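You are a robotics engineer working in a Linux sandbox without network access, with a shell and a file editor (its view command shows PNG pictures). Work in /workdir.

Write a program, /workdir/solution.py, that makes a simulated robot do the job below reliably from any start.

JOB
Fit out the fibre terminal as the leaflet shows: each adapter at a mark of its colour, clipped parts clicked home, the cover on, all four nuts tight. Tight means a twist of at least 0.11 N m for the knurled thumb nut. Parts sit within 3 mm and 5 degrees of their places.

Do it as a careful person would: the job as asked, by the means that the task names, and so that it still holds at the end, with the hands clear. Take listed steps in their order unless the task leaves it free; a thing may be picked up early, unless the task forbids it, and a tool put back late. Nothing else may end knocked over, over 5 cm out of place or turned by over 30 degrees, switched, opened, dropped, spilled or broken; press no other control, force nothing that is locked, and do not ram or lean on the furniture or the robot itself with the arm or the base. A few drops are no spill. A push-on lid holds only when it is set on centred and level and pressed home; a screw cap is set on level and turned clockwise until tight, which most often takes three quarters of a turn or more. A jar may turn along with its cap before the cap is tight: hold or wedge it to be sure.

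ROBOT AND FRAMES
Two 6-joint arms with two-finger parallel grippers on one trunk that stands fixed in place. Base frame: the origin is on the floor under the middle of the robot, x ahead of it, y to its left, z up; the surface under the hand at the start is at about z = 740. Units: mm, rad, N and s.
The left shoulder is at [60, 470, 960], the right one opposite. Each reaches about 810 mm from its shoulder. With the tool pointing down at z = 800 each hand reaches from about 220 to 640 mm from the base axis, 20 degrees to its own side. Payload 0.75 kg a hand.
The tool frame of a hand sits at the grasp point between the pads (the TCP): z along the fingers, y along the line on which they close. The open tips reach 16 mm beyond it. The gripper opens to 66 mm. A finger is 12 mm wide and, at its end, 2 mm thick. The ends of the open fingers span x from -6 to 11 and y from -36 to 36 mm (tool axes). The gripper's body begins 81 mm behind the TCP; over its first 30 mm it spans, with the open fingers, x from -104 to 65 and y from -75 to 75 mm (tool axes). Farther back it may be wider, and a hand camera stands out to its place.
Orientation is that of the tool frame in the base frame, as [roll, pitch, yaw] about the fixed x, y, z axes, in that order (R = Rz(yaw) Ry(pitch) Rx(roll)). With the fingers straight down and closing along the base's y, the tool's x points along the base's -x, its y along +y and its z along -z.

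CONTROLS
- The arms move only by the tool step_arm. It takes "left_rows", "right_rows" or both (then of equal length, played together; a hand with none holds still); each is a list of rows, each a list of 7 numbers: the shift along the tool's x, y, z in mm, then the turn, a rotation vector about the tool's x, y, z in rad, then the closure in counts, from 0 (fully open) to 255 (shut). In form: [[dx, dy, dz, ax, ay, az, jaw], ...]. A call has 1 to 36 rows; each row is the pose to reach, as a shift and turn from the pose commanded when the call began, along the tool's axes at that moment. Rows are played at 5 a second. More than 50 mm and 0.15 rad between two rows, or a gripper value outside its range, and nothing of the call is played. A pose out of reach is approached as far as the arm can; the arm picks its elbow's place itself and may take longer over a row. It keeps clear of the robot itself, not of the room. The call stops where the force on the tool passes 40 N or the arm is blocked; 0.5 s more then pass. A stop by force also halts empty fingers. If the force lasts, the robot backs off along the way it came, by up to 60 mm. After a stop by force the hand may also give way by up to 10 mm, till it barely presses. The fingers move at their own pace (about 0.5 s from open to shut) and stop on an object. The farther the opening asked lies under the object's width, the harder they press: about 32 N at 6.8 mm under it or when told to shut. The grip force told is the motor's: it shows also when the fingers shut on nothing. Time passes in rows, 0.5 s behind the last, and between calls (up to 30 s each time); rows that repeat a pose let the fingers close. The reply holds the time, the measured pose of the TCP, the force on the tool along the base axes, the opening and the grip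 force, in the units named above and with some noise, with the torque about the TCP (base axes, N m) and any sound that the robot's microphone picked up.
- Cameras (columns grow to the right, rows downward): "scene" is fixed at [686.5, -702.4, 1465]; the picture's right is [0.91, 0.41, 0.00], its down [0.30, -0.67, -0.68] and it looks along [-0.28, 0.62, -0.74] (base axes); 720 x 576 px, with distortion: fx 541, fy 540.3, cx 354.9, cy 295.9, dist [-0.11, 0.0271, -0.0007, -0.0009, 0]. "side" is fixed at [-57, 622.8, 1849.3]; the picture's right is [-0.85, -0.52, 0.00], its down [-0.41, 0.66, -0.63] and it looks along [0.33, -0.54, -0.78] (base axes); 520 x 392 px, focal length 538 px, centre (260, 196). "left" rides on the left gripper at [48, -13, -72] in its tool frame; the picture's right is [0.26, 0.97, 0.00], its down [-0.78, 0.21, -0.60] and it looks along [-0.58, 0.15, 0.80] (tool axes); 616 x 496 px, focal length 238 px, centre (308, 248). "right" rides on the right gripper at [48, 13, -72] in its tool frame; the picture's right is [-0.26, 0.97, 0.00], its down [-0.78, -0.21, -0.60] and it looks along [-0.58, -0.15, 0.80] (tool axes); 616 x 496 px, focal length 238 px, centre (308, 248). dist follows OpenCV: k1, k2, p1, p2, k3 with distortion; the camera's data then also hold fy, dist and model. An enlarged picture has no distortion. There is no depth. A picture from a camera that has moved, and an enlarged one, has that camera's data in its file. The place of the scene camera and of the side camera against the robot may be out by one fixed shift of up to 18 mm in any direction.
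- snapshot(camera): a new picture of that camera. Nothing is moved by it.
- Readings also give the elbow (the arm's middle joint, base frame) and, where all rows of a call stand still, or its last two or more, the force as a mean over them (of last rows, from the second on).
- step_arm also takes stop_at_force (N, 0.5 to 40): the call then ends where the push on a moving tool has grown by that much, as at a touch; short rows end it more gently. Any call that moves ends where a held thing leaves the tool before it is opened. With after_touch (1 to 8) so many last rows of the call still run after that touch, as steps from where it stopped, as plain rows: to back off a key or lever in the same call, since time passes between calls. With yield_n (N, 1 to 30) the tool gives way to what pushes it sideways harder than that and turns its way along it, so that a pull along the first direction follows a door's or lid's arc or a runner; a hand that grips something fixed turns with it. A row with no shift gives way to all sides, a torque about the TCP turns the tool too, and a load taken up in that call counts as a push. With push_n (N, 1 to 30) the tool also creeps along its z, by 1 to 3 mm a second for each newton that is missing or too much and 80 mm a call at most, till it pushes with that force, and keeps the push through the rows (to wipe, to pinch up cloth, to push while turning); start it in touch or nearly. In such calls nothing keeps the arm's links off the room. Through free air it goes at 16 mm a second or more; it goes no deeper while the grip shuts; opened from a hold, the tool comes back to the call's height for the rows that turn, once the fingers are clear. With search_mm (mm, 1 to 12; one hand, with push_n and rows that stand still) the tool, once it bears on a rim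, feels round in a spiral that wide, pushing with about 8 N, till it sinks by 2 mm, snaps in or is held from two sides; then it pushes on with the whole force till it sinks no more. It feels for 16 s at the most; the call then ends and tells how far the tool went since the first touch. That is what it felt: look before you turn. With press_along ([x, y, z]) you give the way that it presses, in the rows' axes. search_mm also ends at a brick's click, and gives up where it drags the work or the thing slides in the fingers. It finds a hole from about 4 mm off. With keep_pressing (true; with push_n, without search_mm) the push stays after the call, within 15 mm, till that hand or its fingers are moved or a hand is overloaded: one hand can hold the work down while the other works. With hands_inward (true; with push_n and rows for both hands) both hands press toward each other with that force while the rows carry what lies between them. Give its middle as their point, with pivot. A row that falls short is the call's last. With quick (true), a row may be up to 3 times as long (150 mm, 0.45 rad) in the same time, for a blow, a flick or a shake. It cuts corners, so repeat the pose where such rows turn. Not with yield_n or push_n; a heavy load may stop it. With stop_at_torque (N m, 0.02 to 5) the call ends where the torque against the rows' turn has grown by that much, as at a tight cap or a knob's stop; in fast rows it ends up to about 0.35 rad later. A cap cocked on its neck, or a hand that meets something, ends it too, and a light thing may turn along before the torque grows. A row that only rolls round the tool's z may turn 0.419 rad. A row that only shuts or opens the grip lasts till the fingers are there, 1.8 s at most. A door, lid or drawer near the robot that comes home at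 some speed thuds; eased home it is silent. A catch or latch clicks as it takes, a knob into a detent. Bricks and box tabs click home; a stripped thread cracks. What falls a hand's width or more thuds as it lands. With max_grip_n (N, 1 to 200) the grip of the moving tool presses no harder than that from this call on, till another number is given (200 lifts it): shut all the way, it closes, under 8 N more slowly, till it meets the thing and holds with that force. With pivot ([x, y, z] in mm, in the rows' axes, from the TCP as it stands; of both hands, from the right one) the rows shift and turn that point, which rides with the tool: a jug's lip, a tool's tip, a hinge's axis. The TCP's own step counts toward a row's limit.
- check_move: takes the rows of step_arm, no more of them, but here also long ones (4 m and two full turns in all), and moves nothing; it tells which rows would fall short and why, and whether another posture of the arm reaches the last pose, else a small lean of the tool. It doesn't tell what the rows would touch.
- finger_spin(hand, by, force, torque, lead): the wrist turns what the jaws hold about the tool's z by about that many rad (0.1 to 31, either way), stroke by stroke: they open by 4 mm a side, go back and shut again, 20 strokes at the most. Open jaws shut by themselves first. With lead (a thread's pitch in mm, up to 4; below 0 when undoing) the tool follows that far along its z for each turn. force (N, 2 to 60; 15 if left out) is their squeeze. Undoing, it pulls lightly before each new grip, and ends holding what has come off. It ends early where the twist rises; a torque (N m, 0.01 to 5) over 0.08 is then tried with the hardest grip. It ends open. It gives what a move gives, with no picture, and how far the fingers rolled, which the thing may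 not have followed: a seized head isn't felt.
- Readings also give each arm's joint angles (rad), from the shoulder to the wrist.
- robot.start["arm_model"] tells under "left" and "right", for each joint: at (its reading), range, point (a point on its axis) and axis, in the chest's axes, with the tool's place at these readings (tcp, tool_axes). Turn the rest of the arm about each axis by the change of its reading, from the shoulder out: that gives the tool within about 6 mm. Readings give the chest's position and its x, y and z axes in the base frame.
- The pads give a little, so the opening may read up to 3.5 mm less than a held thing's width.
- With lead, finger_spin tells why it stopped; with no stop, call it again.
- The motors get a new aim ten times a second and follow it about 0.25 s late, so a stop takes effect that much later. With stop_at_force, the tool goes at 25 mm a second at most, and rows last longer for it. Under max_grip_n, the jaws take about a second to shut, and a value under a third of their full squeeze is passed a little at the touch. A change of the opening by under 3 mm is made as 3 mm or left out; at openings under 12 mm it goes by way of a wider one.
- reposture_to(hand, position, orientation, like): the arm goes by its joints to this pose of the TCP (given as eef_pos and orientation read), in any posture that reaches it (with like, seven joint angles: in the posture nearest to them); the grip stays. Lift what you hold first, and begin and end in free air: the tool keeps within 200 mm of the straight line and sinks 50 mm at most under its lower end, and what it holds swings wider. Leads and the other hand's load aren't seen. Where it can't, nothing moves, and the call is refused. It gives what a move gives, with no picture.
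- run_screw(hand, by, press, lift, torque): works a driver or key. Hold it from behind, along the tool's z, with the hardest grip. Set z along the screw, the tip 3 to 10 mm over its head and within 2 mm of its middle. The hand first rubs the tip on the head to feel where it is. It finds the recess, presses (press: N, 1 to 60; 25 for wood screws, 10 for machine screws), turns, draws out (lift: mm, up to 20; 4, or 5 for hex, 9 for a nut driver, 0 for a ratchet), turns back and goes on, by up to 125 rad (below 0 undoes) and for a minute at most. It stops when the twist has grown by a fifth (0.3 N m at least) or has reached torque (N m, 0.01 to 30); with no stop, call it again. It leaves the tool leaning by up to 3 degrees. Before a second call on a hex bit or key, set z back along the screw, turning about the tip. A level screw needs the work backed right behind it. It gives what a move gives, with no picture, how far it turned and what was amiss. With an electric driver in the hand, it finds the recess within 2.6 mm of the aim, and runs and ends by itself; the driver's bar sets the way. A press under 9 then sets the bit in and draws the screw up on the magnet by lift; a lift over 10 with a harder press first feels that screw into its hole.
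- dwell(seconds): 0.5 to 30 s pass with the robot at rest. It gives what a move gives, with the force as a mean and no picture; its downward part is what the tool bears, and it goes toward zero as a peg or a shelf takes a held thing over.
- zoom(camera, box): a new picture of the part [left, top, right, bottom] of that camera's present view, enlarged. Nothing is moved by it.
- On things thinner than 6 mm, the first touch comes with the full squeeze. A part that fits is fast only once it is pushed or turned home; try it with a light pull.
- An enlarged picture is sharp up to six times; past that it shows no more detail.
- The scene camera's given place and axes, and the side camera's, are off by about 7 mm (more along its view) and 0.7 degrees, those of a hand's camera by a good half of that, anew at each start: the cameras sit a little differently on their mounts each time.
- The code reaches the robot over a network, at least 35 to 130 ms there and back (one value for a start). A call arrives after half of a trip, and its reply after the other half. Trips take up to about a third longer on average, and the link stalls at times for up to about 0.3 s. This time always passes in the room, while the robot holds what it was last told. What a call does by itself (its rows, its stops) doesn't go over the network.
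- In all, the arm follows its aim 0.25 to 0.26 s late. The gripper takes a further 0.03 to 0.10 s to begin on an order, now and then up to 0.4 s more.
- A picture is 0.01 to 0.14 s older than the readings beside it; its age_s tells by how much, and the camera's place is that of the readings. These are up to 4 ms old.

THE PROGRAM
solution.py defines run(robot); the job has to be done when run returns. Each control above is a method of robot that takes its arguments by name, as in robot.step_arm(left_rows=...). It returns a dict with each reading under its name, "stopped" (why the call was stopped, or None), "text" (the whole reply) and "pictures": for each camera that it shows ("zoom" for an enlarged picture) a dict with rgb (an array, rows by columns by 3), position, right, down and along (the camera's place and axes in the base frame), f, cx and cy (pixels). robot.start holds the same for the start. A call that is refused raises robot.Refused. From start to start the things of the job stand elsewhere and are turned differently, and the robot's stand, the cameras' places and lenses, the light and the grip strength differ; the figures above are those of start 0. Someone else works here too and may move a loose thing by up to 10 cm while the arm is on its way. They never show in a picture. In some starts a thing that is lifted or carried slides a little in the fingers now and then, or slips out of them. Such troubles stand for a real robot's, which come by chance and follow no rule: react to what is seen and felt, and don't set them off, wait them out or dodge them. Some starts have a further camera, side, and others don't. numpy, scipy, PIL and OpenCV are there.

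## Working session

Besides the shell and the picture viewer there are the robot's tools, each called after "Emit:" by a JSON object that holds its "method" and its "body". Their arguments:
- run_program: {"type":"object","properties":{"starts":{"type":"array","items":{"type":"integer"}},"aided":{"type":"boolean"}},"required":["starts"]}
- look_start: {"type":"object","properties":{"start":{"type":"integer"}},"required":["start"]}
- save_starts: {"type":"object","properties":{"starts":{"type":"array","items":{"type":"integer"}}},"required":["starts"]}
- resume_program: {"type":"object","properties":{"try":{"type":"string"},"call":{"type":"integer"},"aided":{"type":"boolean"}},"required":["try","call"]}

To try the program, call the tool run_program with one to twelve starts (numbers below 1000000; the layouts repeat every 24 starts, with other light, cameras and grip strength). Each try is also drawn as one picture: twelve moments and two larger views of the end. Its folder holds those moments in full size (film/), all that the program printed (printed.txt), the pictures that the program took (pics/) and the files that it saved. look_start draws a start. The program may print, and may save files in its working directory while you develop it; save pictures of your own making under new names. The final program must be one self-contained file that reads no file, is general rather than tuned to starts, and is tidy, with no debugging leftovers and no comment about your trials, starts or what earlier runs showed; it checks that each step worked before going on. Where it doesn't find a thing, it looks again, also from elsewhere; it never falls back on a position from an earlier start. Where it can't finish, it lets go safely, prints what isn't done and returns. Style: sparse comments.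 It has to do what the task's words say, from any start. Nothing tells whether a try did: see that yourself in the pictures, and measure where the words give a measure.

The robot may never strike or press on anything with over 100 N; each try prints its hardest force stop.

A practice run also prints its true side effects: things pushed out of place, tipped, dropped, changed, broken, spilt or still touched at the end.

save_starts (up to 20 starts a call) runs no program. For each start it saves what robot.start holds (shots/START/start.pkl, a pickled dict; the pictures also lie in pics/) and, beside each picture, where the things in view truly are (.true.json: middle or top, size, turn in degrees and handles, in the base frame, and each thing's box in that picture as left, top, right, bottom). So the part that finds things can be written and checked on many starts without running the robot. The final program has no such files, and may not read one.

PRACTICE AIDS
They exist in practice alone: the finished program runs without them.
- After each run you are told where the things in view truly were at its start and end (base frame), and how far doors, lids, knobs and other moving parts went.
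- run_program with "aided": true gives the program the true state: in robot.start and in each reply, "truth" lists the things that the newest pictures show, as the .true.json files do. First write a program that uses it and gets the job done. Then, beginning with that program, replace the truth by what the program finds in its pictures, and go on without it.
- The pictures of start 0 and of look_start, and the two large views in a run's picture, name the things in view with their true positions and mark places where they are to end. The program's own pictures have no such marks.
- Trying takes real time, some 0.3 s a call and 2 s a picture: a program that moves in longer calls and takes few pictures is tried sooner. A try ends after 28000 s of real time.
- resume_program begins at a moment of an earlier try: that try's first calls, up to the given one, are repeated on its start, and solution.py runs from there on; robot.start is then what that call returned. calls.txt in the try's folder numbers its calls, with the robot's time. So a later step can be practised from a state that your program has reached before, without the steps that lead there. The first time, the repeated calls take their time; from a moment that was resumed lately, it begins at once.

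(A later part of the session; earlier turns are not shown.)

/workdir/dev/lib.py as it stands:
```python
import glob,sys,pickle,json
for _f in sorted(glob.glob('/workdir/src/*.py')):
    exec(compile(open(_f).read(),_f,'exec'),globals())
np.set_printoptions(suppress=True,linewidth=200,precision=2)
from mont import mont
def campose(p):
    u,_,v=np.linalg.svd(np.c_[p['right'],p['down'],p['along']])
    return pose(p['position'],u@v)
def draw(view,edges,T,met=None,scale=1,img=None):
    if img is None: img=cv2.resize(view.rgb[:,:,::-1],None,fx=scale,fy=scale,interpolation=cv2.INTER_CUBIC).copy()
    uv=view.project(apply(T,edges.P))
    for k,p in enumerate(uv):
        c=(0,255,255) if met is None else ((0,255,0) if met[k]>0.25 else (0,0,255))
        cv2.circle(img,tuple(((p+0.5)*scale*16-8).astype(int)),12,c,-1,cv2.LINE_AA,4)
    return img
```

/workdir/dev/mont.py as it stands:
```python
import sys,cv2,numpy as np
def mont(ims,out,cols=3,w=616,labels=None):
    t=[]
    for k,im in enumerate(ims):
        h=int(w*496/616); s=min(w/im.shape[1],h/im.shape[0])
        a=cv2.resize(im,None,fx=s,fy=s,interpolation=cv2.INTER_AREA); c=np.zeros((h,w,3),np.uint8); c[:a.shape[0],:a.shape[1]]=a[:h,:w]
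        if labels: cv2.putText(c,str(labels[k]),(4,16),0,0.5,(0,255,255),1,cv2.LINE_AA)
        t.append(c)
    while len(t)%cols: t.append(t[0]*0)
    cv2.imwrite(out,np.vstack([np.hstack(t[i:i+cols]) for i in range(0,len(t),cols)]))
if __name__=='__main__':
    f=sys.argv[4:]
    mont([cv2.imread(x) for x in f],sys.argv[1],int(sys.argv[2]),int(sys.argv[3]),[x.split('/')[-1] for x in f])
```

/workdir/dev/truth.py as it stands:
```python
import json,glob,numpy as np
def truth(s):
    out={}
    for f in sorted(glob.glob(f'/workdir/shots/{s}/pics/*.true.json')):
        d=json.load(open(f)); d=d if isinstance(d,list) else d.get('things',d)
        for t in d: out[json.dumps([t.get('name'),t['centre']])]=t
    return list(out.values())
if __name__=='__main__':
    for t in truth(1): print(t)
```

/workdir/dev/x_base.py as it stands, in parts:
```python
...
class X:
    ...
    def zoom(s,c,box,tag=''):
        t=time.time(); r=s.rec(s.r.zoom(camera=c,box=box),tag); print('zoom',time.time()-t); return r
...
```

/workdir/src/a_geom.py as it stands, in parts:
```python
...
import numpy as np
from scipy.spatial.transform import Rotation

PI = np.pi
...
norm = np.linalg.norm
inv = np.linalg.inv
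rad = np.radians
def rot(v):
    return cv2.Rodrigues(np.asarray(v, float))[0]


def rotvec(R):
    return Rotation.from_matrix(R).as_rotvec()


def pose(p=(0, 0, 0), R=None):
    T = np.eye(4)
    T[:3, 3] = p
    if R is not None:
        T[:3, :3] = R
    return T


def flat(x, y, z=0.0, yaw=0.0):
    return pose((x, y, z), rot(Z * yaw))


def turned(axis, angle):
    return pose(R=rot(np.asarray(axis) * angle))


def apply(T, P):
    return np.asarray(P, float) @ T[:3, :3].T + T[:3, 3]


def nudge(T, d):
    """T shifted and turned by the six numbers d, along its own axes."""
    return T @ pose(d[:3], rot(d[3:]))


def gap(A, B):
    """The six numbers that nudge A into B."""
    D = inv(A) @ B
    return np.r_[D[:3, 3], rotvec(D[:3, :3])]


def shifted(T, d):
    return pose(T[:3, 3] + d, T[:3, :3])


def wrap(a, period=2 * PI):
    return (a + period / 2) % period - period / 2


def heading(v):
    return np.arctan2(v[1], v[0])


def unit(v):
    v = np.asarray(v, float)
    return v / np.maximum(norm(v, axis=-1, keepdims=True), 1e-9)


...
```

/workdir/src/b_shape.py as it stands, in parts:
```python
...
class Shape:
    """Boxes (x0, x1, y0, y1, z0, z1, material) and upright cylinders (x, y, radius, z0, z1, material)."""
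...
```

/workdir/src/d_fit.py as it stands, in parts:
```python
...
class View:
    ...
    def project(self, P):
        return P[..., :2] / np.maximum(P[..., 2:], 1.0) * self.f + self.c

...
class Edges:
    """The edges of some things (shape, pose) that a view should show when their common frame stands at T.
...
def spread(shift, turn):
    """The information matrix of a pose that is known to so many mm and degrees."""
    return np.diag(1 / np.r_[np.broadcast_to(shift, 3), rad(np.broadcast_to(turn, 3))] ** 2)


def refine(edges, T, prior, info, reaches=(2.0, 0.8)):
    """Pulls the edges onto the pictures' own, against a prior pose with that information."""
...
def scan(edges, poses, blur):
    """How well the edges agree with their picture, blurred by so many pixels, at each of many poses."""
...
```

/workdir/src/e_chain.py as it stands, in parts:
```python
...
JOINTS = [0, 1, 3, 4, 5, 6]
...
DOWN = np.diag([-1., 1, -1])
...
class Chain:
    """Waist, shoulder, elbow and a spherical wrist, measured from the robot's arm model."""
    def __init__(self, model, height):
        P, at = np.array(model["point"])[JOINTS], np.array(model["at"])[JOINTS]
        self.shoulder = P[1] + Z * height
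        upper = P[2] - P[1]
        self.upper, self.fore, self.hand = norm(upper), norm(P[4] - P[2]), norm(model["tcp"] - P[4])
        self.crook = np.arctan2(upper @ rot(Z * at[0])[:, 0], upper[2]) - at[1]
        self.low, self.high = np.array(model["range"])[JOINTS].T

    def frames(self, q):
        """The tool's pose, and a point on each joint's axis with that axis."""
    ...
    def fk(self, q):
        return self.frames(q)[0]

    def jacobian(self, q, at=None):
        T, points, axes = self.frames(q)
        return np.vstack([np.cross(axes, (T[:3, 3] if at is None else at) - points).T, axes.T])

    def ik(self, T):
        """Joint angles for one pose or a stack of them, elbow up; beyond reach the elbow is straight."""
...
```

View /tmp/m.png

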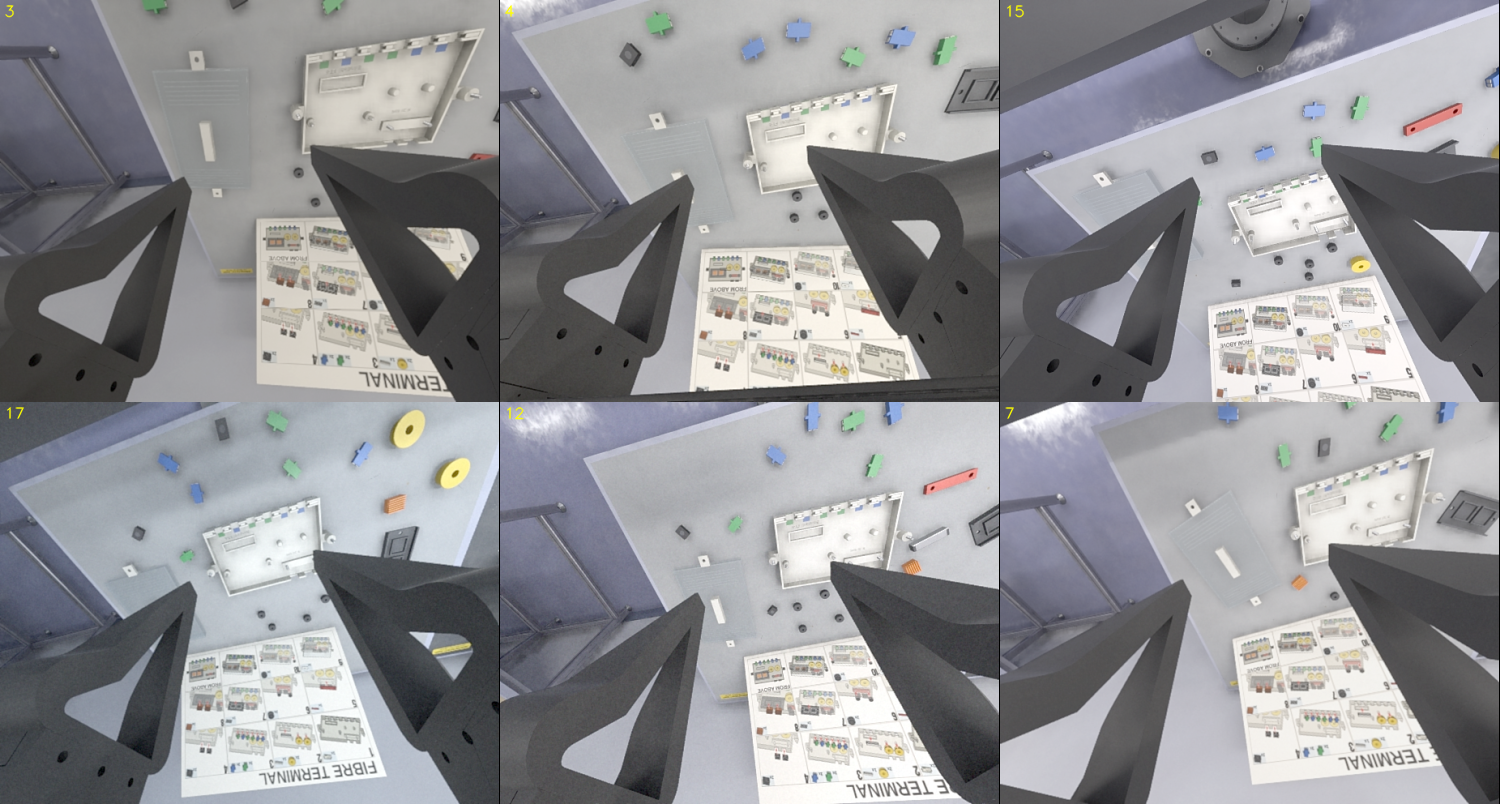

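```bash
cd /workdir && python3 - <<'EOF'
s=open('src/e_chain.py').read()
s=s.replace('''        self.shoulder = P[1] + Z * height
''','''        axes, tcp = np.array(model["axis"])[JOINTS], np.array(model["tcp"])
        self.sign = np.sign([axes[0, 2], 1, 1, axes[3] @ (P[4] - P[2]), 1, axes[5] @ (tcp - P[4])])
        at = at * self.sign
        self.shoulder = P[1] + Z * height
''').replace('norm(model["tcp"] - P[4])','norm(tcp - P[4])').replace('''        self.low, self.high = np.array(model["range"])[JOINTS].T
''','')
open('src/e_chain.py','w').write(s)
EOF
cat > src/f_arm.py <<'EOF'


# ---------------------------------------------------------------- arms

STIFFNESS = np.array([43, 265, 227, 10, 37, 10.4]) * 1e3  # N mm / rad
TIP = 16.0
OPEN = 66.0


class Trouble(Exception):
    """A step did not work out; the caller looks again and tries anew."""


class Arm:
    """One soft arm. Poses are true ones: its motors' angles plus the offsets found by calibration."""

    def __init__(self, robot, name):
        self.robot, self.name = robot, name
        self.chain = Chain(robot.start["arm_model"][name], robot.start["chest position"][2])
        self.offset, self.trim = np.zeros(6), np.zeros(6)
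        self.jaw, self.load, self.sounds = 0, 0.0, ""
        self.take(robot.start)
        self.told_mount = inv(self.chain.fk(self.motors)) @ camera_pose(robot.start["pictures"][name])
        self.mount = self.told_mount
        self.aim, self.aim_known = self.motors + self.droop(), False

    def take(self, reply):
        get = lambda key: np.array(reply[self.name + "_" + key])
        tick = rad(0.1)
        q = np.round(get("joint angles")[JOINTS] * self.chain.sign / tick) * tick
        T, weight = self.chain.fk(q), np.repeat([1 / 0.08, 1 / 0.0009], 3)
        R = Rotation.from_euler("xyz", get("orientation")).as_matrix()
        miss = np.r_[get("eef_pos") - T[:3, 3], rotvec(R @ T[:3, :3].T)] * weight
        J = self.chain.jacobian(q) * weight[:, None]
        self.motors = q + np.linalg.solve(J.T @ J + np.eye(6) / 0.0005 ** 2, J.T @ miss)
        self.force, self.torque = get("contact_force"), get("torque")
        self.opening, self.text = float(get("opening")), reply["text"]

    @property
    def q(self):
        return self.motors + self.offset

    @property
    def tool(self):
        return self.chain.fk(self.q)

    def droop(self, q=None):
        """How far the commands have to lead the joints to bear the arm's weight."""
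        T, points, axes = self.chain.frames(self.q if q is None else q)
        weights = ((2, (points[1] + points[2]) / 2, 17.0), (3, (points[2] + points[3]) / 2, 3.0),
                   (6, apply(T, (-5, 0, -130)), 5.2), (6, T[:3, 3], self.load))
        torque = np.zeros(6)
        for joints, at, newtons in weights:
            torque[:joints] += (axes * np.cross(at - points, Z * newtons)).sum(1)[:joints]
        return torque / STIFFNESS

    def friction(self, q=None):
        return np.array([5, 3 + 460 * abs(self.droop(q)[1]), 6, 1.5, 0, 4]) * 1e-3

    def command(self, q, way=0.0):
        """What to tell the motors so that the joints, moving that way, stop at q."""
        return q - self.offset + self.droop(q) + self.trim + self.friction(q) * way

    def play(self, aims, jaw=None, **options):
        """Sends the motors through these joint angles; returns whether all rows were played."""
        if jaw is not None:
            self.jaw = int(np.clip(round(255 * (1 - jaw / OPEN)), 0, 255))
        steps = [self.aim]
        for aim in aims:
            last, count = steps[-1], 0
            while True:
                count += 1
                between = [last + (aim - last) * k / count for k in range(count + 1)]
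                poses = [self.chain.fk(q) for q in between]
                gaps = np.array([gap(a, b) for a, b in zip(poses, poses[1:])])
                if norm(gaps[:, :3], axis=1).max() < 48 and norm(gaps[:, 3:], axis=1).max() < 0.145:
                    break
            steps += between[1:]
        steps = steps[1:]
        while steps:
            origin, count = self.chain.fk(self.aim), 0
            while count < min(len(steps), 36) and np.abs(steps[count] - self.aim)[[0, 3, 4, 5]].sum() < 2.9:
                count += 1
            rows = [gap(origin, self.chain.fk(q)).tolist() + [self.jaw] for q in steps[:count]]
            reply = self.robot.step_arm(**{self.name + "_rows": rows}, **options)
            self.take(reply)
            if reply["stopped"] or "short" in self.text or "would meet" in self.text:
                self.aim, self.aim_known = self.command(self.q), False
                return False
            self.aim, steps = steps[count - 1], steps[count:]
        return True

    def anchor(self):
        """Makes the commanded pose a known one again, in free air."""
        aim = self.command(self.q)
        T = self.chain.fk(aim)
        self.take(self.robot.reposture_to(
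            hand=self.name, position=T[:3, 3].tolist(),
            orientation=Rotation.from_matrix(T[:3, :3]).as_euler("xyz").tolist(),
            like=np.insert(aim * self.chain.sign, 2, 0).tolist()))
        self.aim, self.aim_known = aim, True

    def glide(self, path, jaw=None, **options):
        """Follows joint angles, with each joint's friction taken up ahead of the motion."""
        path = [self.q] + list(path)
        ways = [np.clip((b - a) / 0.002, -1, 1) for a, b in zip(path, path[1:])]
        aims = [self.command(q, way) for q, way in zip(path[1:], ways)]
        return self.play([self.command(path[0], 0.7 * ways[0])] + aims, jaw, **options)

    def line(self, T, step=30.0):
        start = self.tool
        d = gap(start, T)
        count = int(max(norm(d[:3]) / step, norm(d[3:]) / 0.13)) + 1
        return [self.chain.ik(nudge(start, d * k / count)) for k in range(1, count + 1)]

    def slide(self, T, step=30.0, jaw=None, **options):
        return self.glide(self.line(T, step), jaw, **options)


def camera_pose(picture):
    u, _, v = np.linalg.svd(np.c_[picture["right"], picture["down"], picture["along"]])
    return pose(picture["position"], u @ v)
EOF
cd dev && python3 - <<'EOF'
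from lib import *
class R: start=pickle.load(open('/workdir/shots/3/start.pkl','rb'))
for h in('left','right'):
    a=Arm(R,h); print(a.motors,a.told_mount[:3,3],a.droop()*1e3,a.friction()*1e3, a.chain.ik(pose(a.tool[:3,3],DOWN))-a.motors)
for p in((430,-150),(330,-270),(480,-120)): print(a.droop(a.chain.ik(pose((*p,825),DOWN)))*1e3)
EOF
cat > ../solution.py <<'EOF'
import sys; sys.path.insert(0,'/workdir/dev')
from lib import *
def run(robot):
    np.set_printoptions(precision=1)
    a=Arm(robot,'right'); a.anchor()
    T=pose((430,-150,825),DOWN); qt=a.chain.ik(T)
    a.glide([qt]); print('arr',(a.q-qt)*1e3)
    def show(tag,q0): print(tag,'moved',(a.q-q0)*1e3,'lead',(a.aim-a.motors-a.droop())*1e3,'F',a.force)
    for k in range(5):
        q0=a.q; a.play([a.aim]); show('rest',q0)
    for k in range(3):
        q0=a.q; a.take(robot.dwell(seconds=1)); show('dwell',q0)
    for j in(4,3,5):
        for d in (2,2,2,2,2,2,-2,-2,-2,-2,-2,-2,8,-8,8,-8):
            q0=a.q; a.play([a.aim+np.eye(6)[j]*d*1e-3]); print('j',j,d,'moved %.1f lead %.1f'%((a.q-q0)[j]*1e3,(a.aim-a.motors-a.droop())[j]*1e3),'tcp',a.tool[:3,3]-a.chain.fk(q0)[:3,3])
    for step in(30,4):
        for k in range(8):
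            G=shifted(T,Z*(-12 if k%2==0 else 0)); a.slide(G,step); print('slide',step,a.tool[:3,3]-G[:3,3],(a.q-a.chain.ik(G))*1e3)
    for tilt,az in((30,0),(30,90),(30,180),(30,270),(45,45)):
        G=pose((430,-250,880),rot(Z*rad(az))@rot(-Y*rad(tilt))@rot(-Z*rad(az))@DOWN); q=a.chain.ik(G)
        a.glide([q]); print('tilt',tilt,az,a.tool[:3,3]-G[:3,3],(a.q-q)*1e3,'droop',a.droop()*1e3)
    print(a.text)
EOF
```

```text
[-0.98  0.68  0.67 -0.    1.82 -0.97] [ 47.93 -13.33 -72.23] [  0.   -22.2   -8.66   2.04  -0.16  -0.05] [ 5.   13.21  6.    1.5   0.    4.  ] [-0.   -0.03  0.06  0.   -0.05 -0.01]
[0.34 0.13 1.6  0.   1.43 0.34] [ 48.41  12.52 -72.18] [  0.   -13.76  -8.82  -0.85  -0.48   0.02] [5.   9.33 6.   1.5  0.   4.  ] [ 0.   -0.01  0.02 -0.   -0.02  0.  ]
[  0.   -20.94  -7.88  -1.5   -0.53  -0.  ]
[  0.   -13.32  -6.3   -1.08  -0.56  -0.  ]
[  0.   -23.77  -8.5   -1.58  -0.54  -0.  ]
```

Emit:
{"method": "run_program", "body": {"starts": [3]}}

```text
start 3: the program ran to its end; ended at 87 s after 82 calls; force stops 0; side effects: none; picture: runs/009_start3/film.png
truly, at the start (base frame, mm): terminal shell middle [461.0, -176.0, 764.0], turned -91.0 degrees; cable clamp middle [581.0, 45.0, 744.0], turned 78.0 degrees; splice deck middle [483.0, 61.0, 745.0], turned 96.0 degrees; clear terminal cover middle [486.0, -431.0, 757.0], turned 173.0 degrees; blue adapter middle [410.0, -3.0, 745.0], turned -74.0 degrees; blue adapter middle [294.0, -266.0, 745.0], turned 46.0 degrees; green adapter middle [295.0, -133.0, 745.0], turned -126.0 degrees; green adapter middle [313.0, -457.0, 745.0], turned -3.0 degrees; blue adapter middle [278.0, -199.0, 745.0], turned -1.0 degrees; green adapter middle [344.0, -241.0, 745.0], turned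 29.0 degrees; cable grommet middle [591.0, -125.0, 746.0], turned 147.0 degrees; cable grommet middle [324.0, -354.0, 746.0], turned 104.0 degrees; fibre spool middle [305.0, 98.0, 748.0], turned 164.0 degrees; fibre spool middle [385.0, 131.0, 748.0], turned 42.0 degrees; splitter module middle [326.0, -12.0, 746.0], turned -2.0 degrees; knurled thumb nut middle [620.0, -187.0, 747.0], turned 167.0 degrees
truly, at the end (base frame, mm): terminal shell middle [461.0, -176.0, 764.0], turned -91.0 degrees; cable clamp middle [581.0, 45.0, 744.0], turned 78.0 degrees; splice deck middle [483.0, 61.0, 745.0], turned 96.0 degrees; clear terminal cover middle [486.0, -431.0, 757.0], turned 173.0 degrees; blue adapter middle [410.0, -3.0, 745.0], turned -74.0 degrees; blue adapter middle [294.0, -266.0, 745.0], turned 46.0 degrees; green adapter middle [295.0, -133.0, 745.0], turned -126.0 degrees; green adapter middle [313.0, -457.0, 745.0], turned -3.0 degrees; blue adapter middle [278.0, -199.0, 745.0], turned -1.0 degrees; green adapter middle [344.0, -241.0, 745.0], turned 29.0 degrees; cable grommet middle [591.0, -125.0, 746.0], turned 147.0 degrees; cable grommet middle [324.0, -354.0, 746.0], turned 104.0 degrees; fibre spool middle [305.0, 98.0, 748.0], turned 164.0 degrees; fibre spool middle [385.0, 131.0, 748.0], turned 42.0 degrees; splitter module middle [326.0, -12.0, 746.0], turned -2.0 degrees; knurled thumb nut middle [620.0, -187.0, 747.0], turned 167.0 degrees
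5 -2 moved -0.0 lead -0.3 tcp [-0.3 -0.3 -0.1]
j 5 -2 moved -0.0 lead -2.2 tcp [ 0.  -0.1 -0. ]
j 5 8 moved 0.0 lead 5.7 tcp [-0.1  0.  -0.1]
j 5 -8 moved -0.0 lead -2.2 tcp [ 0.  -0.1 -0. ]
j 5 8 moved 0.0 lead 5.7 tcp [-0.1 -0.  -0.1]
j 5 -8 moved -0.0 lead -2.2 tcp [ 0.  -0.1  0.2]
slide 30 [ 0.6 -0.8  0.5] [-2.7  1.1 -4.   1.8  6.3 -4.1]
slide 30 [-0.1 -0.7 -0.9] [-0.9  2.3 -0.9  0.   2.3  0.7]
slide 30 [ 0.1 -0.7  1.1] [-0.5 -1.5 -1.3 -1.7  5.4  1. ]
slide 30 [-0.5 -0.6 -1.5] [-0.8  2.6  0.8  1.5  0.6  0.6]
slide 30 [-0.  -0.7  0.7] [-0.5 -2.6  2.2 -1.8  0.4  0.6]
slide 30 [-0.2 -0.3 -1.2] [-0.8  3.  -1.2  1.5  2.   0.6]
slide 30 [-0.4 -0.6 -0.2] [-0.3  1.2 -1.6  0.1  5.4  0.9]
slide 30 [ 0.2 -0.5 -0.6] [-0.4  2.1 -1.6 -1.6  2.1 -0.5]
slide 4 [-0.2 -0.9  0.1] [ 0.   0.  -0.5 -3.2  4.3  1.1]
slide 4 [-0.3 -0.1 -1.3] [-0.5  4.2 -3.   2.   3.8 -0.7]
slide 4 [-0.1 -0.6 -1.5] [-0.7  4.6 -2.9 -0.4  4.3  0.6]
slide 4 [-0.1 -0.7 -0.8] [-0.4  2.4 -1.5 -1.6  3.7  0.8]
slide 4 [-0.3 -0.8  0.2] [ 0.  -2.5  4.  -2.2 -1.2  0.8]
slide 4 [ 0.1 -0.8 -0.8] [-0.3 -0.1  3.3 -3.2 -3.2  0.8]
slide 4 [ 0.6 -0.4  0.6] [-0.2 -0.5 -1.4 -3.7  1.9  0.9]
slide 4 [ 0.1  0.1 -1. ] [-0.2  2.7 -1.4  0.4 -0.   0.9]
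tilt 30 0 [0.5 0.8 0. ] [ 2.4  4.7 -8.5  4.2 11.  -2.2] droop [  0.  -13.9  -7.6 -10.1  -2.1   0. ]
tilt 30 90 [ 0.2  0.1 -0.3] [-1.9  2.6 -1.4  5.1  2.6  1.3] droop [  0.  -15.7  -7.5  13.4  -0.1  -1.3]
tilt 30 180 [-1.   0.5 -0.3] [ 0.  -0.3  3.   4.4 -0.4 -0.7] droop [  0.  -21.5  -7.7   6.5   3.9  -0. ]
tilt 30 270 [0.8 0.2 1.1] [ 1.   1.7 -5.4 -4.2  5.2 -5.8] droop [  0.  -20.2  -7.6 -14.2   3.1   1.3]
tilt 45 45 [-0.7  0.6  0.2] [ -1.2  -0.5  -2.9 -38.8   5.5  37.7] droop [  0.  -12.2  -6.9   5.4   2.5  -1.3]
time_s: 86.8
left_eef_pos: [350.9, 36.6, 1022.5]
left_orientation: [3.126, -0.012, 3.136]
left_contact_force: [1.4, -1.4, -0.4]
left_torque: [-0.01, 0.01, -0.01]
left_opening: 66.0
left_gripper_force: 0.0
left_joint angles: [0.979, 0.668, 0.0, 0.688, 0.002, 1.805, 0.974]
left_elbow: [189.9, 277.0, 1157.9]
right_eef_pos: [429.3, -249.4, 880.2]
right_orientation: [2.526, 0.517, 2.976]
right_contact_force: [8.4, 3.1, -3.5]
right_torque: [0.06, 0.07, 0.03]
right_opening: 66.0
right_gripper_force: 0.1
right_joint angles: [0.417, 0.138, 0.0, 2.292, 1.691, 0.265, -1.178]
right_elbow: [152.0, -429.1, 1249.1]
right joints allow a turn about the tool's z of: [4.189, -1.745]
chest position: [-0.0, -0.0, 960.1]
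chest axes: [[1.0, 0.0, 0.0], [0.0, 1.0, 0.0], [0.0, 0.0, 1.0]]
```

```bash
cd /workdir && head -48 runs/009_start3/printed.txt | cut -c1-130
```

```text
arr [ 6.2  1.3 -1.1 -1.6 10.8 -0.7]
rest moved [-0.   3.2 -3.3 -0.7 -1.5  1.2] lead [-1.2  8.1 -1.7  2.1 -9.5  3.5] F [-8.3 -6.7  1.1]
rest moved [-0.1 -0.1 -0.2  0.3 -0.3 -0. ] lead [-1.1  8.2 -1.5  1.8 -9.2  3.5] F [-7.4 -6.9  1.7]
rest moved [ 0.   0.1 -0.3  0.  -0.2  0. ] lead [-1.1  8.1 -1.2  1.8 -9.   3.5] F [-6.4 -6.2  1.8]
rest moved [ 0.   0.1 -0.3  0.  -0.2  0. ] lead [-1.1  8.  -1.   1.8 -8.9  3.5] F [-6.6 -6.3  2.2]
rest moved [ 0.1  0.4 -0.9 -0.2  0.2  0. ] lead [-1.2  7.6 -0.1  2.  -9.   3.5] F [-6.5 -5.7  2.1]
dwell moved [ 0.  -0.1 -0.3  0.  -0.1  0. ] lead [-1.3  7.6  0.2  2.  -9.   3.5] F [-5.7 -5.3  1.1]
dwell moved [ 0.   0.1 -1.   0.3  0.1  0.4] lead [-1.3  7.5  1.2  1.7 -9.   3. ] F [-5.2 -4.9  1.7]
dwell moved [ 0.1  0.6 -1.1  0.1  0.3  0. ] lead [-1.4  7.   2.3  1.6 -9.3  3. ] F [-5.3 -3.9  2. ]
j 4 2 moved -0.1 lead -7.2 tcp [ 0.1 -0.   0. ]
j 4 2 moved -0.5 lead -4.7 tcp [ 0.1  0.2 -0.1]
j 4 2 moved -1.0 lead -1.7 tcp [ 0. -0. -0.]
j 4 2 moved 0.1 lead 0.2 tcp [-0.  -0.  -0.1]
j 4 2 moved -3.4 lead 5.6 tcp [ 0.  -0.1 -0.6]
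j 4 2 moved -0.5 lead 8.1 tcp [-0.1 -0.1 -0.1]
j 4 -2 moved 0.1 lead 6.0 tcp [-0.1  0.  -0. ]
j 4 -2 moved -0.1 lead 4.1 tcp [-0.  -0.  -0.1]
j 4 -2 moved -0.0 lead 2.1 tcp [ 0.  -0.1 -0.1]
j 4 -2 moved 0.0 lead 0.1 tcp [0. 0. 0.]
j 4 -2 moved 0.0 lead -1.9 tcp [0. 0. 0.]
j 4 -2 moved 2.9 lead -6.8 tcp [-0.3 -0.3  0. ]
j 4 8 moved -1.3 lead 2.4 tcp [ 0.1  0.1 -0. ]
j 4 -8 moved 3.1 lead -8.7 tcp [-0.4 -0.4  0. ]
j 4 8 moved 0.6 lead -1.2 tcp [0.1 0.1 0.1]
j 4 -8 moved -0.1 lead -9.1 tcp [-0.   0.1  0. ]
j 3 2 moved -0.0 lead 3.8 tcp [ 0.1  0.  -0. ]
j 3 2 moved 0.0 lead 5.8 tcp [ 0.1  0.1 -0.1]
j 3 2 moved 2.1 lead 5.6 tcp [-0.1  0.5  0.1]
j 3 2 moved 0.1 lead 7.5 tcp [0.2 0.2 0. ]
j 3 2 moved 0.1 lead 9.4 tcp [ 0.1  0.2 -0. ]
j 3 2 moved -0.3 lead 11.7 tcp [0.1 0.  0. ]
j 3 -2 moved 0.1 lead 9.6 tcp [-0.   0.1  0. ]
j 3 -2 moved 3.2 lead 4.4 tcp [ 0.   0.8 -0.1]
j 3 -2 moved 0.0 lead 2.4 tcp [0.1 0.1 0. ]
j 3 -2 moved 0.0 lead 0.4 tcp [0. 0. 0.]
j 3 -2 moved -0.1 lead -1.6 tcp [ 0.  -0.1 -0.1]
j 3 -2 moved -4.7 lead 1.3 tcp [ 0.6 -0.6  0.1]
j 3 8 moved 1.6 lead 7.6 tcp [ 0.7  0.7 -0.1]
j 3 -8 moved 0.1 lead -0.5 tcp [-0.5 -0.3 -0.1]
j 3 8 moved 0.0 lead 7.5 tcp [0. 0. 0.]
j 3 -8 moved 0.0 lead -0.5 tcp [0. 0. 0.]
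j 5 2 moved 0.0 lead 1.3 tcp [0. 0. 0.]
j 5 2 moved -0.0 lead 3.3 tcp [ 0.1 -0.1 -0.1]
j 5 2 moved 0.0 lead 5.3 tcp [0. 0. 0.]
j 5 2 moved 0.0 lead 7.3 tcp [0. 0. 0.]
j 5 2 moved 1.5 lead 7.8 tcp [-0.9 -0.5  0. ]
j 5 2 moved 0.0 lead 9.8 tcp [0. 0. 0.]
j 5 -2 moved 0.2 lead 7.6 tcp [ 0.1 -0.   0. ]
```

```bash
cd /workdir && python3 - <<'EOF'
import pickle,sys
sys.path.insert(0,'dev')
p,G=pickle.load(open('dev/shell_ba2.pkl','rb'))
print({k:round(float(v),2) for k,v in p.items()})
EOF
cat dev/ba.py
```

```text
{'L': 100.0, 'W': 67.84, 'H': 22.0, 't': 3.01, 'fl': 3.97, 'sill': 11.33, 'fi': -58.92, 'ft': 2.13, 'sw': 6.88, 'cw': 10.67, 'ch': 18.98, 'pitch': 29.0, 'my0': -57.33, 'my1': -49.39, 'mw': 5.98, 'n1': -42.0, 'n2': -71.95, 'nw': 7.86, 'nz': 7.15, 'px': 110.94, 'pr': 7.5, 'ph': 34.9, 'sr': 2.52, 'sh': 48.01, 'wy': 7.55, 'wh': 20.11, 's1': -26.06, 's2': -70.04, 'sy': -9.82, 'spr': 5.07, 'sph': 15.5, 'tr': 3.33, 'tph': 18.35, 'd1': 0.98, 'd2': 87.01, 'dy': 20.13, 'br': 5.96, 'bh': 15.66, 'dr': 2.45, 'dh': 25.67, 'c1': -31.04, 'c2': -83.07, 'cy': 38.08, 'csh': 25.89, 'b0': -90.98, 'b1': -23.11, 'bw': 6.94, 'bz': 12.04, 'k0': 14.8, 'k1': 77.28, 'ky0': -38.1, 'ky1': -19.71, 'kt': 2.06, 'kh': 9.77}
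from lib import *
def move_points(sh,sh2,P,owner):
    Q=P.copy(); nb=len(sh.lo); b=owner<nb; o=owner[b]
    u=(P[b]-sh.lo[o])/(sh.hi[o]-sh.lo[o]); Q[b]=sh2.lo[o]+u*(sh2.hi[o]-sh2.lo[o])
    o=owner[~b]-nb; c,c2=sh.cyl[o],sh2.cyl[o]; p=P[~b]
    Q[~b]=np.c_[c2[:,:2]+(p[:,:2]-c[:,:2])*(c2[:,2]/c[:,2])[:,None], c2[:,3]+(p[:,2]-c[:,3])/(c[:,4]-c[:,3])*(c2[:,4]-c2[:,3])]
    return Q
def ba(make,p,frames,fixed=(),reaches=(3,2.5,2,1.5,1.2,1,0.8,0.6,0.5),floor=np.eye(4),sig=3.0,up=Z):
    names=[k for k in p if k not in fixed]; n=len(names); p=dict(p); p0=dict(p)
    for reach in reaches:
        sh=make(p); alts=[make({**p,k:p[k]+0.01}) for k in names]
        data=[]
        for fr in frames:
            rows=[]
            for v in fr['views']:
                e=Edges(v,[(sh,np.eye(4))],fr['T'],floor=floor,pixels=5,up=up)
                if len(e.P)<10: continue
                off,pw,J,sc=e.search(fr['T'],reach)
                Jp=np.stack([((move_points(sh,a,e.P,e.owner)-e.P)/0.01*J[:,:3]).sum(1) for a in alts],1)
                rows.append((off,pw,J,sc,Jp,e.weight))
            data.append([np.concatenate(x) for x in zip(*rows)])
        dp=np.zeros(n); ds=[np.zeros(6) for _ in frames]
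        for width in np.geomspace(0.6*reach,0.25*reach,5):
            S=np.eye(n)/sig**2; g=-(np.array([p[k]-p0[k] for k in names])+dp)/sig**2; back=[]
            for fr,(off,pw,J,sc,Jp,wt),d in zip(frames,data,ds):
                noise=np.hypot(0.35,0.1*sc); miss=off-(J@d+Jp@dp)[:,None]
                bel=pw**2*np.exp(-0.5*(miss/np.maximum(width*sc,1.5*noise)[:,None])**2); b=bel.argmax(1); r=np.arange(len(b))
                w=wt*bel[r,b]/(bel[r,b]+0.15)/noise**2/20; m=miss[r,b]
                A=J.T@(J*w[:,None])+fr.get('info',spread(10,5)); Bm=J.T@(Jp*w[:,None]); ga=J.T@(w*m); Ai=inv(A)
                if 'prior' in fr: ga=ga-fr['info']@(gap(fr['prior'],fr['T'])+d)
                S+=Jp.T@(Jp*w[:,None])-Bm.T@Ai@Bm; g+=Jp.T@(w*m)-Bm.T@Ai@ga; back.append((Ai,Bm,ga))
                fr['sup']=np.minimum((pw*np.exp(-0.5*(miss/(2*noise[:,None]))**2)).max(1)/0.5,1)@wt/wt.sum()
            st=np.linalg.solve(S,g); dp+=st
            for d,(Ai,Bm,ga) in zip(ds,back): d+=Ai@(ga-Bm@st)
        for k,x in zip(names,dp): p[k]+=x
        for fr,d in zip(frames,ds): fr['T']=nudge(fr['T'],d)
    sd=np.sqrt(np.diag(inv(S)))
    print(' '.join(f'{k}={p[k]:.2f}({s:.2f})' for k,s in zip(names,sd)))
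    print('support',np.array([f['sup'] for f in frames]))
    return p
def frames_of(run,test=lambda tag:True):
    L=pickle.load(open(f'/workdir/runs/{run}/log.pkl','rb')); out=[]
    for i,d in enumerate(L):
        for h in('left','right'):
            if h in d['pictures'] and test(d['tag']):
                vs=[View(d['pictures'][h])]
                for e in L[i+1:]:
                    if 'zoom' not in e['pictures']: break
                    vs.append(View(e['pictures']['zoom']))
                out.append(dict(views=vs,C=campose(d['pictures'][h]),state=d['state'],hand=h,tag=d['tag']))
    return out
```

```bash
cd /workdir && cat > src/c_models.py <<'EOF'


# ---------------------------------------------------------------- the terminal's parts, origins in the middle of their feet

SLOTS = [29 * (k - 2.5) for k in range(6)]
NOTCHES, POSTS, PINS = (-72, -42), (-70, -26), (1, 87)
CLAMP_STUDS, COVER_STUDS = (-83, -31), (-111, 111)
MARK_Y = -53.5


def both(rows, axis=0):
    """Boxes together with their mirror images."""
    return rows + [r[:2 * axis] + (-r[2 * axis], -r[2 * axis + 1]) + r[2 * axis + 2:] for r in rows]


def painted(rows, material):
    return [r + (material,) for r in rows]


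def shell_shape():
    boxes = both([(97, 100, -68, 68, 0, 22), (100, 111, -7.5, 7.5, 0, 20)])
    boxes += [(-100, 100, -68, 68, 0, 4), (-100, 100, 65, 68, 0, 7.1), (-100, 100, -68, -59, 0, 11.3),
              (-100, -79.85, 65, 68, 0, 22), (-64.15, -49.85, 65, 68, 0, 22), (-34.15, 100, 65, 68, 0, 22),
              (-91, -23, 31, 45, 0, 12), (14.8, 77.2, -38.2, -36.15, 0, 9.8), (14.8, 77.2, -21.85, -19.8, 0, 9.8),
              (14.8, 16.85, -38.2, -19.8, 0, 9.8), (75.15, 77.2, -38.2, -19.8, 0, 9.8)]
    for a, b in zip([None] + SLOTS, SLOTS + [None]):
        for half, y0, y1, top in ((6.85, -68, -65.85, 22), (6.85, -61.15, -59, 22), (10.75, -65.85, -61.15, 19)):
            boxes.append((-100 if a is None else a + half, 100 if b is None else b - half, y0, y1, 0, top))
    marks = [(x - 6, x + 6, MARK_Y - 4, MARK_Y + 4, 4, 4.05, MARK) for x in SLOTS]
    white = ([(x, 0, 7.5, 0, 35) for x in COVER_STUDS] + [(x, -10, 5, 0, 15.5) for x in POSTS]
             + [(x, -10, 3.35, 18.25, 18.3) for x in POSTS] + [(x, 20, 6, 0, 15.65) for x in PINS]
             + [(x, 20, 2.45, 15.65, 25.65) for x in PINS])
    steel = [(x, 0, 2.5, 35, 47.3) for x in COVER_STUDS] + [(x, 38, 2.5, 12, 25.9) for x in CLAMP_STUDS]
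    return Shape(painted(boxes, WHITE) + marks, painted(white, WHITE) + painted(steel, STEEL))


SHELL = shell_shape()
HERE = np.eye(4)
EOF
cat >> src/d_fit.py <<'EOF'


def hunt(view, things, T, stages, others=(), floor=None, up=Z, count=1200):
    """Random search round T in stages of (mm, degrees, share of the distance, blur in mm), each a spread."""
    rng = np.random.default_rng(0)
    middle = apply(things[0][1], things[0][0].centre)
    for shift, turn, depth, blur in stages:
        edges = Edges(view, things, T, others, floor, up)
        if len(edges.P) < 8:
            break
        sight = middle - inv(T)[:3, 3]
        for share in (1.0, 0.5):
            R = Rotation.from_rotvec(rng.normal(size=(count, 3)) * rad(turn) * share).as_matrix()
            moves = np.tile(HERE, (count + 1, 1, 1))
            moves[1:, :3, :3] = R
            moves[1:, :3, 3] = middle - R @ middle + share * (rng.normal(size=(count, 3)) * shift
                                                             + rng.normal(size=(count, 1)) * depth * sight)
            T = (T @ moves)[scan(edges, T @ moves, max(blur * view.f / norm(sight), 0.8)).argmax()]
    return T
EOF
cat > src/g_eye.py <<'EOF'


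# ---------------------------------------------------------------- hand cameras

class Sight(View):
    """A hand camera's picture, with the fingers masked."""

    def __init__(self, arm, picture):
        super().__init__(picture)
        self.motors = arm.chain.ik(camera_pose(picture) @ inv(arm.told_mount))
        self.opening = arm.opening
        self.place(arm)

    def place(self, arm):
        self.tool = arm.chain.fk(self.motors + arm.offset)
        self.camera = self.tool @ arm.mount
        self.eye = self.camera[:3, 3]
        dark = cv2.GaussianBlur(self.rgb.max(2), (0, 0), 1.5) < 58
        self.blind = cv2.dilate(dark.astype(np.uint8), np.ones((7, 7))) > 0

    def pixels(self, P):
        return self.project(apply(inv(self.camera), P))

    def ground(self, uv, z):
        rays = self.rays(uv) @ self.camera[:3, :3].T
        return self.eye + rays * (z - self.eye[2]) / np.minimum(rays[..., 2:], -1e-3)


def snapshot(arm):
    return Sight(arm, arm.robot.snapshot(camera=arm.name)["pictures"][arm.name])


def close_up(arm, point, radius):
    """An enlarged picture of a ball round a point, or None where that is out of view."""
    picture = arm.robot.start["pictures"][arm.name]
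    size = np.array(picture["rgb"].shape[1::-1])
    C = apply(inv(arm.tool @ arm.mount), point)
    middle = C[:2] / max(C[2], 1) * picture["f"] + size / 2
    if (middle < 0).any() or (middle > size).any():
        return None
    half = np.clip(radius * picture["f"] * norm(C) / C[2] ** 2 / size[1], 1 / 12, 0.5) * size
    middle = np.clip(middle, half, size - half)
    box = np.r_[np.ceil(middle - half), np.floor(middle + half)].astype(int).tolist()
    return Sight(arm, arm.robot.zoom(camera=arm.name, box=box)["pictures"]["zoom"])


def viewpoint(arm, point, distance, R, ahead=0.1):
    """The tool pose with orientation R whose camera sees the point clear of the fingers."""
    return pose(point - R @ (arm.mount[:3, 3] + distance * unit([-ahead, -0.003 * arm.mount[1, 3], 1])), R)


def leaning(yaw, tilt=0.0, towards=0.0):
    """Tool orientation: turned by yaw from the start's, the fingers then swung out of the vertical towards a heading."""
    return rot(np.array([np.sin(towards), -np.cos(towards), 0]) * tilt) @ rot(Z * yaw) @ DOWN


def shell_candidates(view, table):
    """Poses suggested by pale patches of the shell's size."""
    light = cv2.GaussianBlur(view.rgb.astype(np.float32), (0, 0), 1.2)[..., :2].mean(2)
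    grid = np.stack(np.meshgrid(*map(np.arange, view.size)), -1)
    P = view.ground(grid, table + 14)
    bench = (np.abs(P[..., 0] - 430) < 260) & (np.abs(P[..., 1]) < 480) & ~view.blind
    found = []
    for ratio in (1.3, 1.18, 1.45) if bench.sum() > 2000 else ():
        pale = (light > ratio * np.median(light[bench])) & bench
        pale = cv2.morphologyEx(pale.astype(np.uint8), cv2.MORPH_CLOSE, np.ones((5, 5)))
        count, labels = cv2.connectedComponents(cv2.morphologyEx(pale, cv2.MORPH_OPEN, np.ones((9, 9))))
        for k in range(1, count):
            middle, (a, b), turn = cv2.minAreaRect(P[labels == k, :2].astype(np.float32))
            if 160 < max(a, b) < 275 and 100 < min(a, b) < 185:
                W = flat(*middle, table, rad(turn) + (b > a) * PI / 2)
                if all(norm(W[:3, 3] - V[:3, 3]) > 8 for V in found):
                    found += [W, W @ turned(Z, PI)]
    return found


WIDE = ((7, 4, 0.06, 5.0), (3, 2, 0.03, 2.5), (1.2, 1, 0.01, 1.2))


def fit_shell(view, W, stages=WIDE, things=((SHELL, HERE),)):
    T = hunt(view, things, inv(view.camera) @ W, stages, floor=HERE)
    return refine([Edges(view, things, T, floor=HERE)], T, T, spread(20, 5), (3, 1.5, 0.8))


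def adjoint(T):
    """Maps a nudge of a frame to the same motion as a nudge of the frame at T in it."""
    R, p = T[:3, :3], T[:3, 3]
    return np.block([[R.T, R.T @ np.cross(p, np.eye(3))], [np.zeros((3, 3)), R.T]])


def calibrate(arm, sightings, W, anchored):
    """Joint offsets and camera mount that best explain sightings (motors, fit) of the shell; returns its pose."""
    play = np.diag(np.r_[0.25, 0.25, 0.25, rad([0.15, 0.15, 0.1])] ** 2)
    weights = []
    for _, fit in sightings:
        A = adjoint(arm.mount @ fit.T)
        weights.append(np.linalg.cholesky(inv(inv(fit.info + spread(20, 5)) + A @ play @ A.T)).T)
    loose = [0.3, 0.3, 0.3, 0.002] if anchored else [100, 100, 15, 1]
    sigma = np.r_[np.full(6, rad(2.5)), np.full(3, 4.0), np.full(3, rad(0.5)), loose]

    def misses(x):
        mount, shell = nudge(arm.told_mount, x[6:12]), W @ flat(*x[12:])
        return np.concatenate([L @ gap(fit.T, inv(arm.chain.fk(motors + x[:6]) @ mount) @ shell)
                               for (motors, fit), L in zip(sightings, weights)] + [x / sigma])

    x = least_squares(misses, np.r_[arm.offset, gap(arm.told_mount, arm.mount), np.zeros(4)], x_scale=sigma,
                      loss="soft_l1", f_scale=3.0, max_nfev=30).x
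    arm.offset, arm.mount = x[:6], nudge(arm.told_mount, x[6:12])
    return W @ flat(*x[12:]), norm(misses(x)[:-len(x)].reshape(-1, 6), axis=1)
EOF
sed -i 's/^from scipy.spatial.transform import Rotation/from scipy.optimize import least_squares\nfrom scipy.spatial.transform import Rotation/' src/a_geom.py
sed -i 's/np.array(\[5, 3 + 460 \* abs(self.droop(q)\[1\]), 6, 1.5, 0, 4\])/np.array([5.3, 3 + 520 * abs(self.droop(q)[1]), 6, 2.5, 2.5, 5])/' src/f_arm.py
cd dev && cat > t4.py <<'EOF'
from lib import *
from truth import truth
import time
for s in range(0,20,2):
    class R: start=pickle.load(open(f'/workdir/shots/{s}/start.pkl','rb'))
    t=[t for t in truth(s) if 'shell' in t['name']][0]
    for h in('right','left'):
        a=Arm(R,h); v=Sight(a,R.start['pictures'][h]); t0=time.time(); out=[]
        for W in shell_candidates(v,740):
            f=fit_shell(v,W); W=v.camera@f.T; out.append('%.2f (%.0f %.0f %.0f)'%(f.support,*(W[:2,3]-t['centre'][:2]),wrap(np.degrees(heading(W[:,0]))-t['yaw'],360)))
        print(s,h,'%.1fs'%(time.time()-t0),*out)
EOF
python3 t4.py
```

```text
0 right 0.8s 0.52 (3 -8 -0) 0.46 (4 -8 179)
0 left 0.8s 0.65 (3 -2 -1) 0.54 (6 -18 179)
2 right 1.5s 0.38 (6 19 176) 0.53 (5 18 1) 0.20 (-91 192 -167) 0.23 (-89 203 4)
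2 left 0.1s
4 right 1.0s 0.55 (12 -8 177) 0.77 (9 -8 -3)
4 left 0.8s 0.25 (84 295 167) 0.15 (48 265 -16)
6 right 1.7s 0.52 (9 -27 176) 0.86 (7 -22 -4) 0.60 (9 -27 176) 0.59 (7 -26 -4)
6 left 0.1s
8 right 1.5s 0.53 (1 -10 -178) 0.81 (-2 -6 3) 0.50 (3 -10 -178) 0.80 (-2 -6 3)
8 left 0.7s 0.51 (11 -22 -176) 0.77 (3 -7 3)
10 right 0.8s 0.49 (9 2 179) 0.87 (7 6 -1)
10 left 0.7s 0.46 (66 8 179) 0.63 (45 2 -3)
12 right 0.6s 0.62 (39 7 179) 0.62 (32 6 -2)
12 left 0.0s
14 right 1.3s 0.51 (5 9 -175) 0.89 (5 8 5) 0.18 (-1 240 146) 0.21 (36 287 -45)
14 left 1.4s 0.49 (-18 0 -177) 0.75 (-23 -0 2) 0.43 (287 160 -176) 0.63 (255 157 4)
16 right 0.8s 0.56 (21 -15 175) 0.78 (13 -10 -4)
16 left 0.1s
18 right 0.1s
18 left 0.8s 0.43 (8 -43 178) 0.61 (-15 -3 1)
```

```bash
cd /workdir && cat >> src/f_arm.py <<'EOF'


def within_reach(q):
    """Whether joint angles (one set or a stack) keep clear of the limits and of the arm's singular postures."""
    return ((np.abs(q[..., 0]) < 2.0) & (q[..., 1] > -1.3) & (q[..., 1] < 1.13) & (q[..., 2] > 0.62) & (q[..., 2] < 2.75)
            & (np.abs(q[..., 3]) < 1.5) & (q[..., 4] > 0.35) & (q[..., 4] < 2.08) & (np.abs(q[..., 5]) < 2.92))
EOF
cat > dev/x2.py <<'EOF'
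from lib import *
def hop(a,T,z=865):
    q1=a.chain.ik(T); S=a.tool
    up=lambda T: shifted(T,Z*max(0,z-T[2,3]))
    qa,qb=a.chain.ik(up(S)),a.chain.ik(up(T))
    n=int(np.abs(qb-qa).max()/0.1)+1
    ok=a.glide([qa]+[qa+(qb-qa)*k/n for k in range(1,n+1)]+[q1])
    if not ok: print('SHORT',a.text[:200]); a.anchor()
    return ok
def park(a):
    s=np.sign(a.chain.shoulder[1]); hop(a,pose((330,520*s,980),DOWN))
def pic(v): return dict(rgb=v.rgb,f=v.f,cx=v.c[0]+.5,cy=v.c[1]+.5,motors=v.motors,opening=v.opening)
def quick_calib(a,W,anchored,n,log=None,seed=0):
    rng=np.random.default_rng(seed); S=[]; k=0
    while len(S)<n and k<3000:
        k+=1
        R=leaning(rng.uniform(-PI,PI),rad(rng.uniform(0,32)),rng.uniform(-PI,PI))
        if len(S)<1: R=leaning(rng.uniform(-.5,.5),rad(rng.uniform(0,30)),heading(W[:3,3]-a.chain.shoulder))
        T=viewpoint(a,W[:3,3],rng.uniform(190,330) if S else 300,R)
        if not within_reach(a.chain.ik(T)) or T[2,3]<850 or T[0,3]>520 or T[0,3]<270: continue
        hop(a,T); v=snapshot(a)
        Ws=[W] if S or anchored else shell_candidates(v,740)
        if not S and anchored: Ws=[c for c in shell_candidates(v,740) if c[:3,0]@W[:3,0]>0]+[W]
        f=max((fit_shell(v,c) for c in Ws),key=lambda f:f.support)
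        if f.support>0.65:
            S.append((v.motors,f)); 
            if len(S)==1 and not anchored: W=v.camera@f.T; W=flat(*W[:2,3],740,heading(W[:,0]))
            W2,res=calibrate(a,S,W,anchored)
            if not anchored: W=W2
            if log is not None: log.append(dict(kind='shell',hand=a.name,pic=pic(v),T=f.T,info=f.info))
        print(a.name,'sup %.2f'%f.support,end='; ')
    print('\noff',np.degrees(a.offset),'mount',gap(a.told_mount,a.mount)*[1,1,1,57,57,57],'W',W[:3,3],np.degrees(heading(W[:,0])),'res',res)
    return W
EOF
cat > solution.py <<'EOF'
import sys; sys.path.insert(0,'/workdir/dev')
from x2 import *
def run(robot):
    log=[]; L,R=Arm(robot,'left'),Arm(robot,'right'); L.anchor(); R.anchor()
    try:
        park(L); W=quick_calib(R,flat(420,-100,740),False,16,log)
        def fingers(a):
            for w in(66,40,14,0,66):
                a.play([a.aim]*2,jaw=w); log.append(dict(kind='own',hand=a.name,pic=pic(snapshot(a))))
                if w<66: log.append(dict(kind='ownz',hand=a.name,pic=pic(close_up(a,apply(a.tool,(0,0,10)),w/2+10))))
        hop(R,pose((300,-330,900),leaning(PI/2))); fingers(R)
        park(R); quick_calib(L,W,True,12,log)
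        hop(L,pose((330,330,900),leaning(-PI/2))); fingers(L)
        for yaw in(-0.7,0.9,2.4):
            hop(L,pose((300,200,1000),leaning(0)))
            hop(R,pose((400,-130,960),leaning(yaw))); P=apply(R.tool,(0,0,-30))
            hop(L,viewpoint(L,P,270,leaning(-1.2,rad(65),-1.2)),z=900)
            log.append(dict(kind='other',hand='left',pic=pic(snapshot(L)),tool=R.tool)); log.append(dict(kind='otherz',hand='left',pic=pic(close_up(L,P,60)),tool=R.tool))
        hop(L,pose((300,200,1000),leaning(0)))
    finally:
        for a in(L,R): a.robot=None
        pickle.dump((L,R,W,log),open('log.pkl','wb'))
EOF
```

```text
(no output)
```

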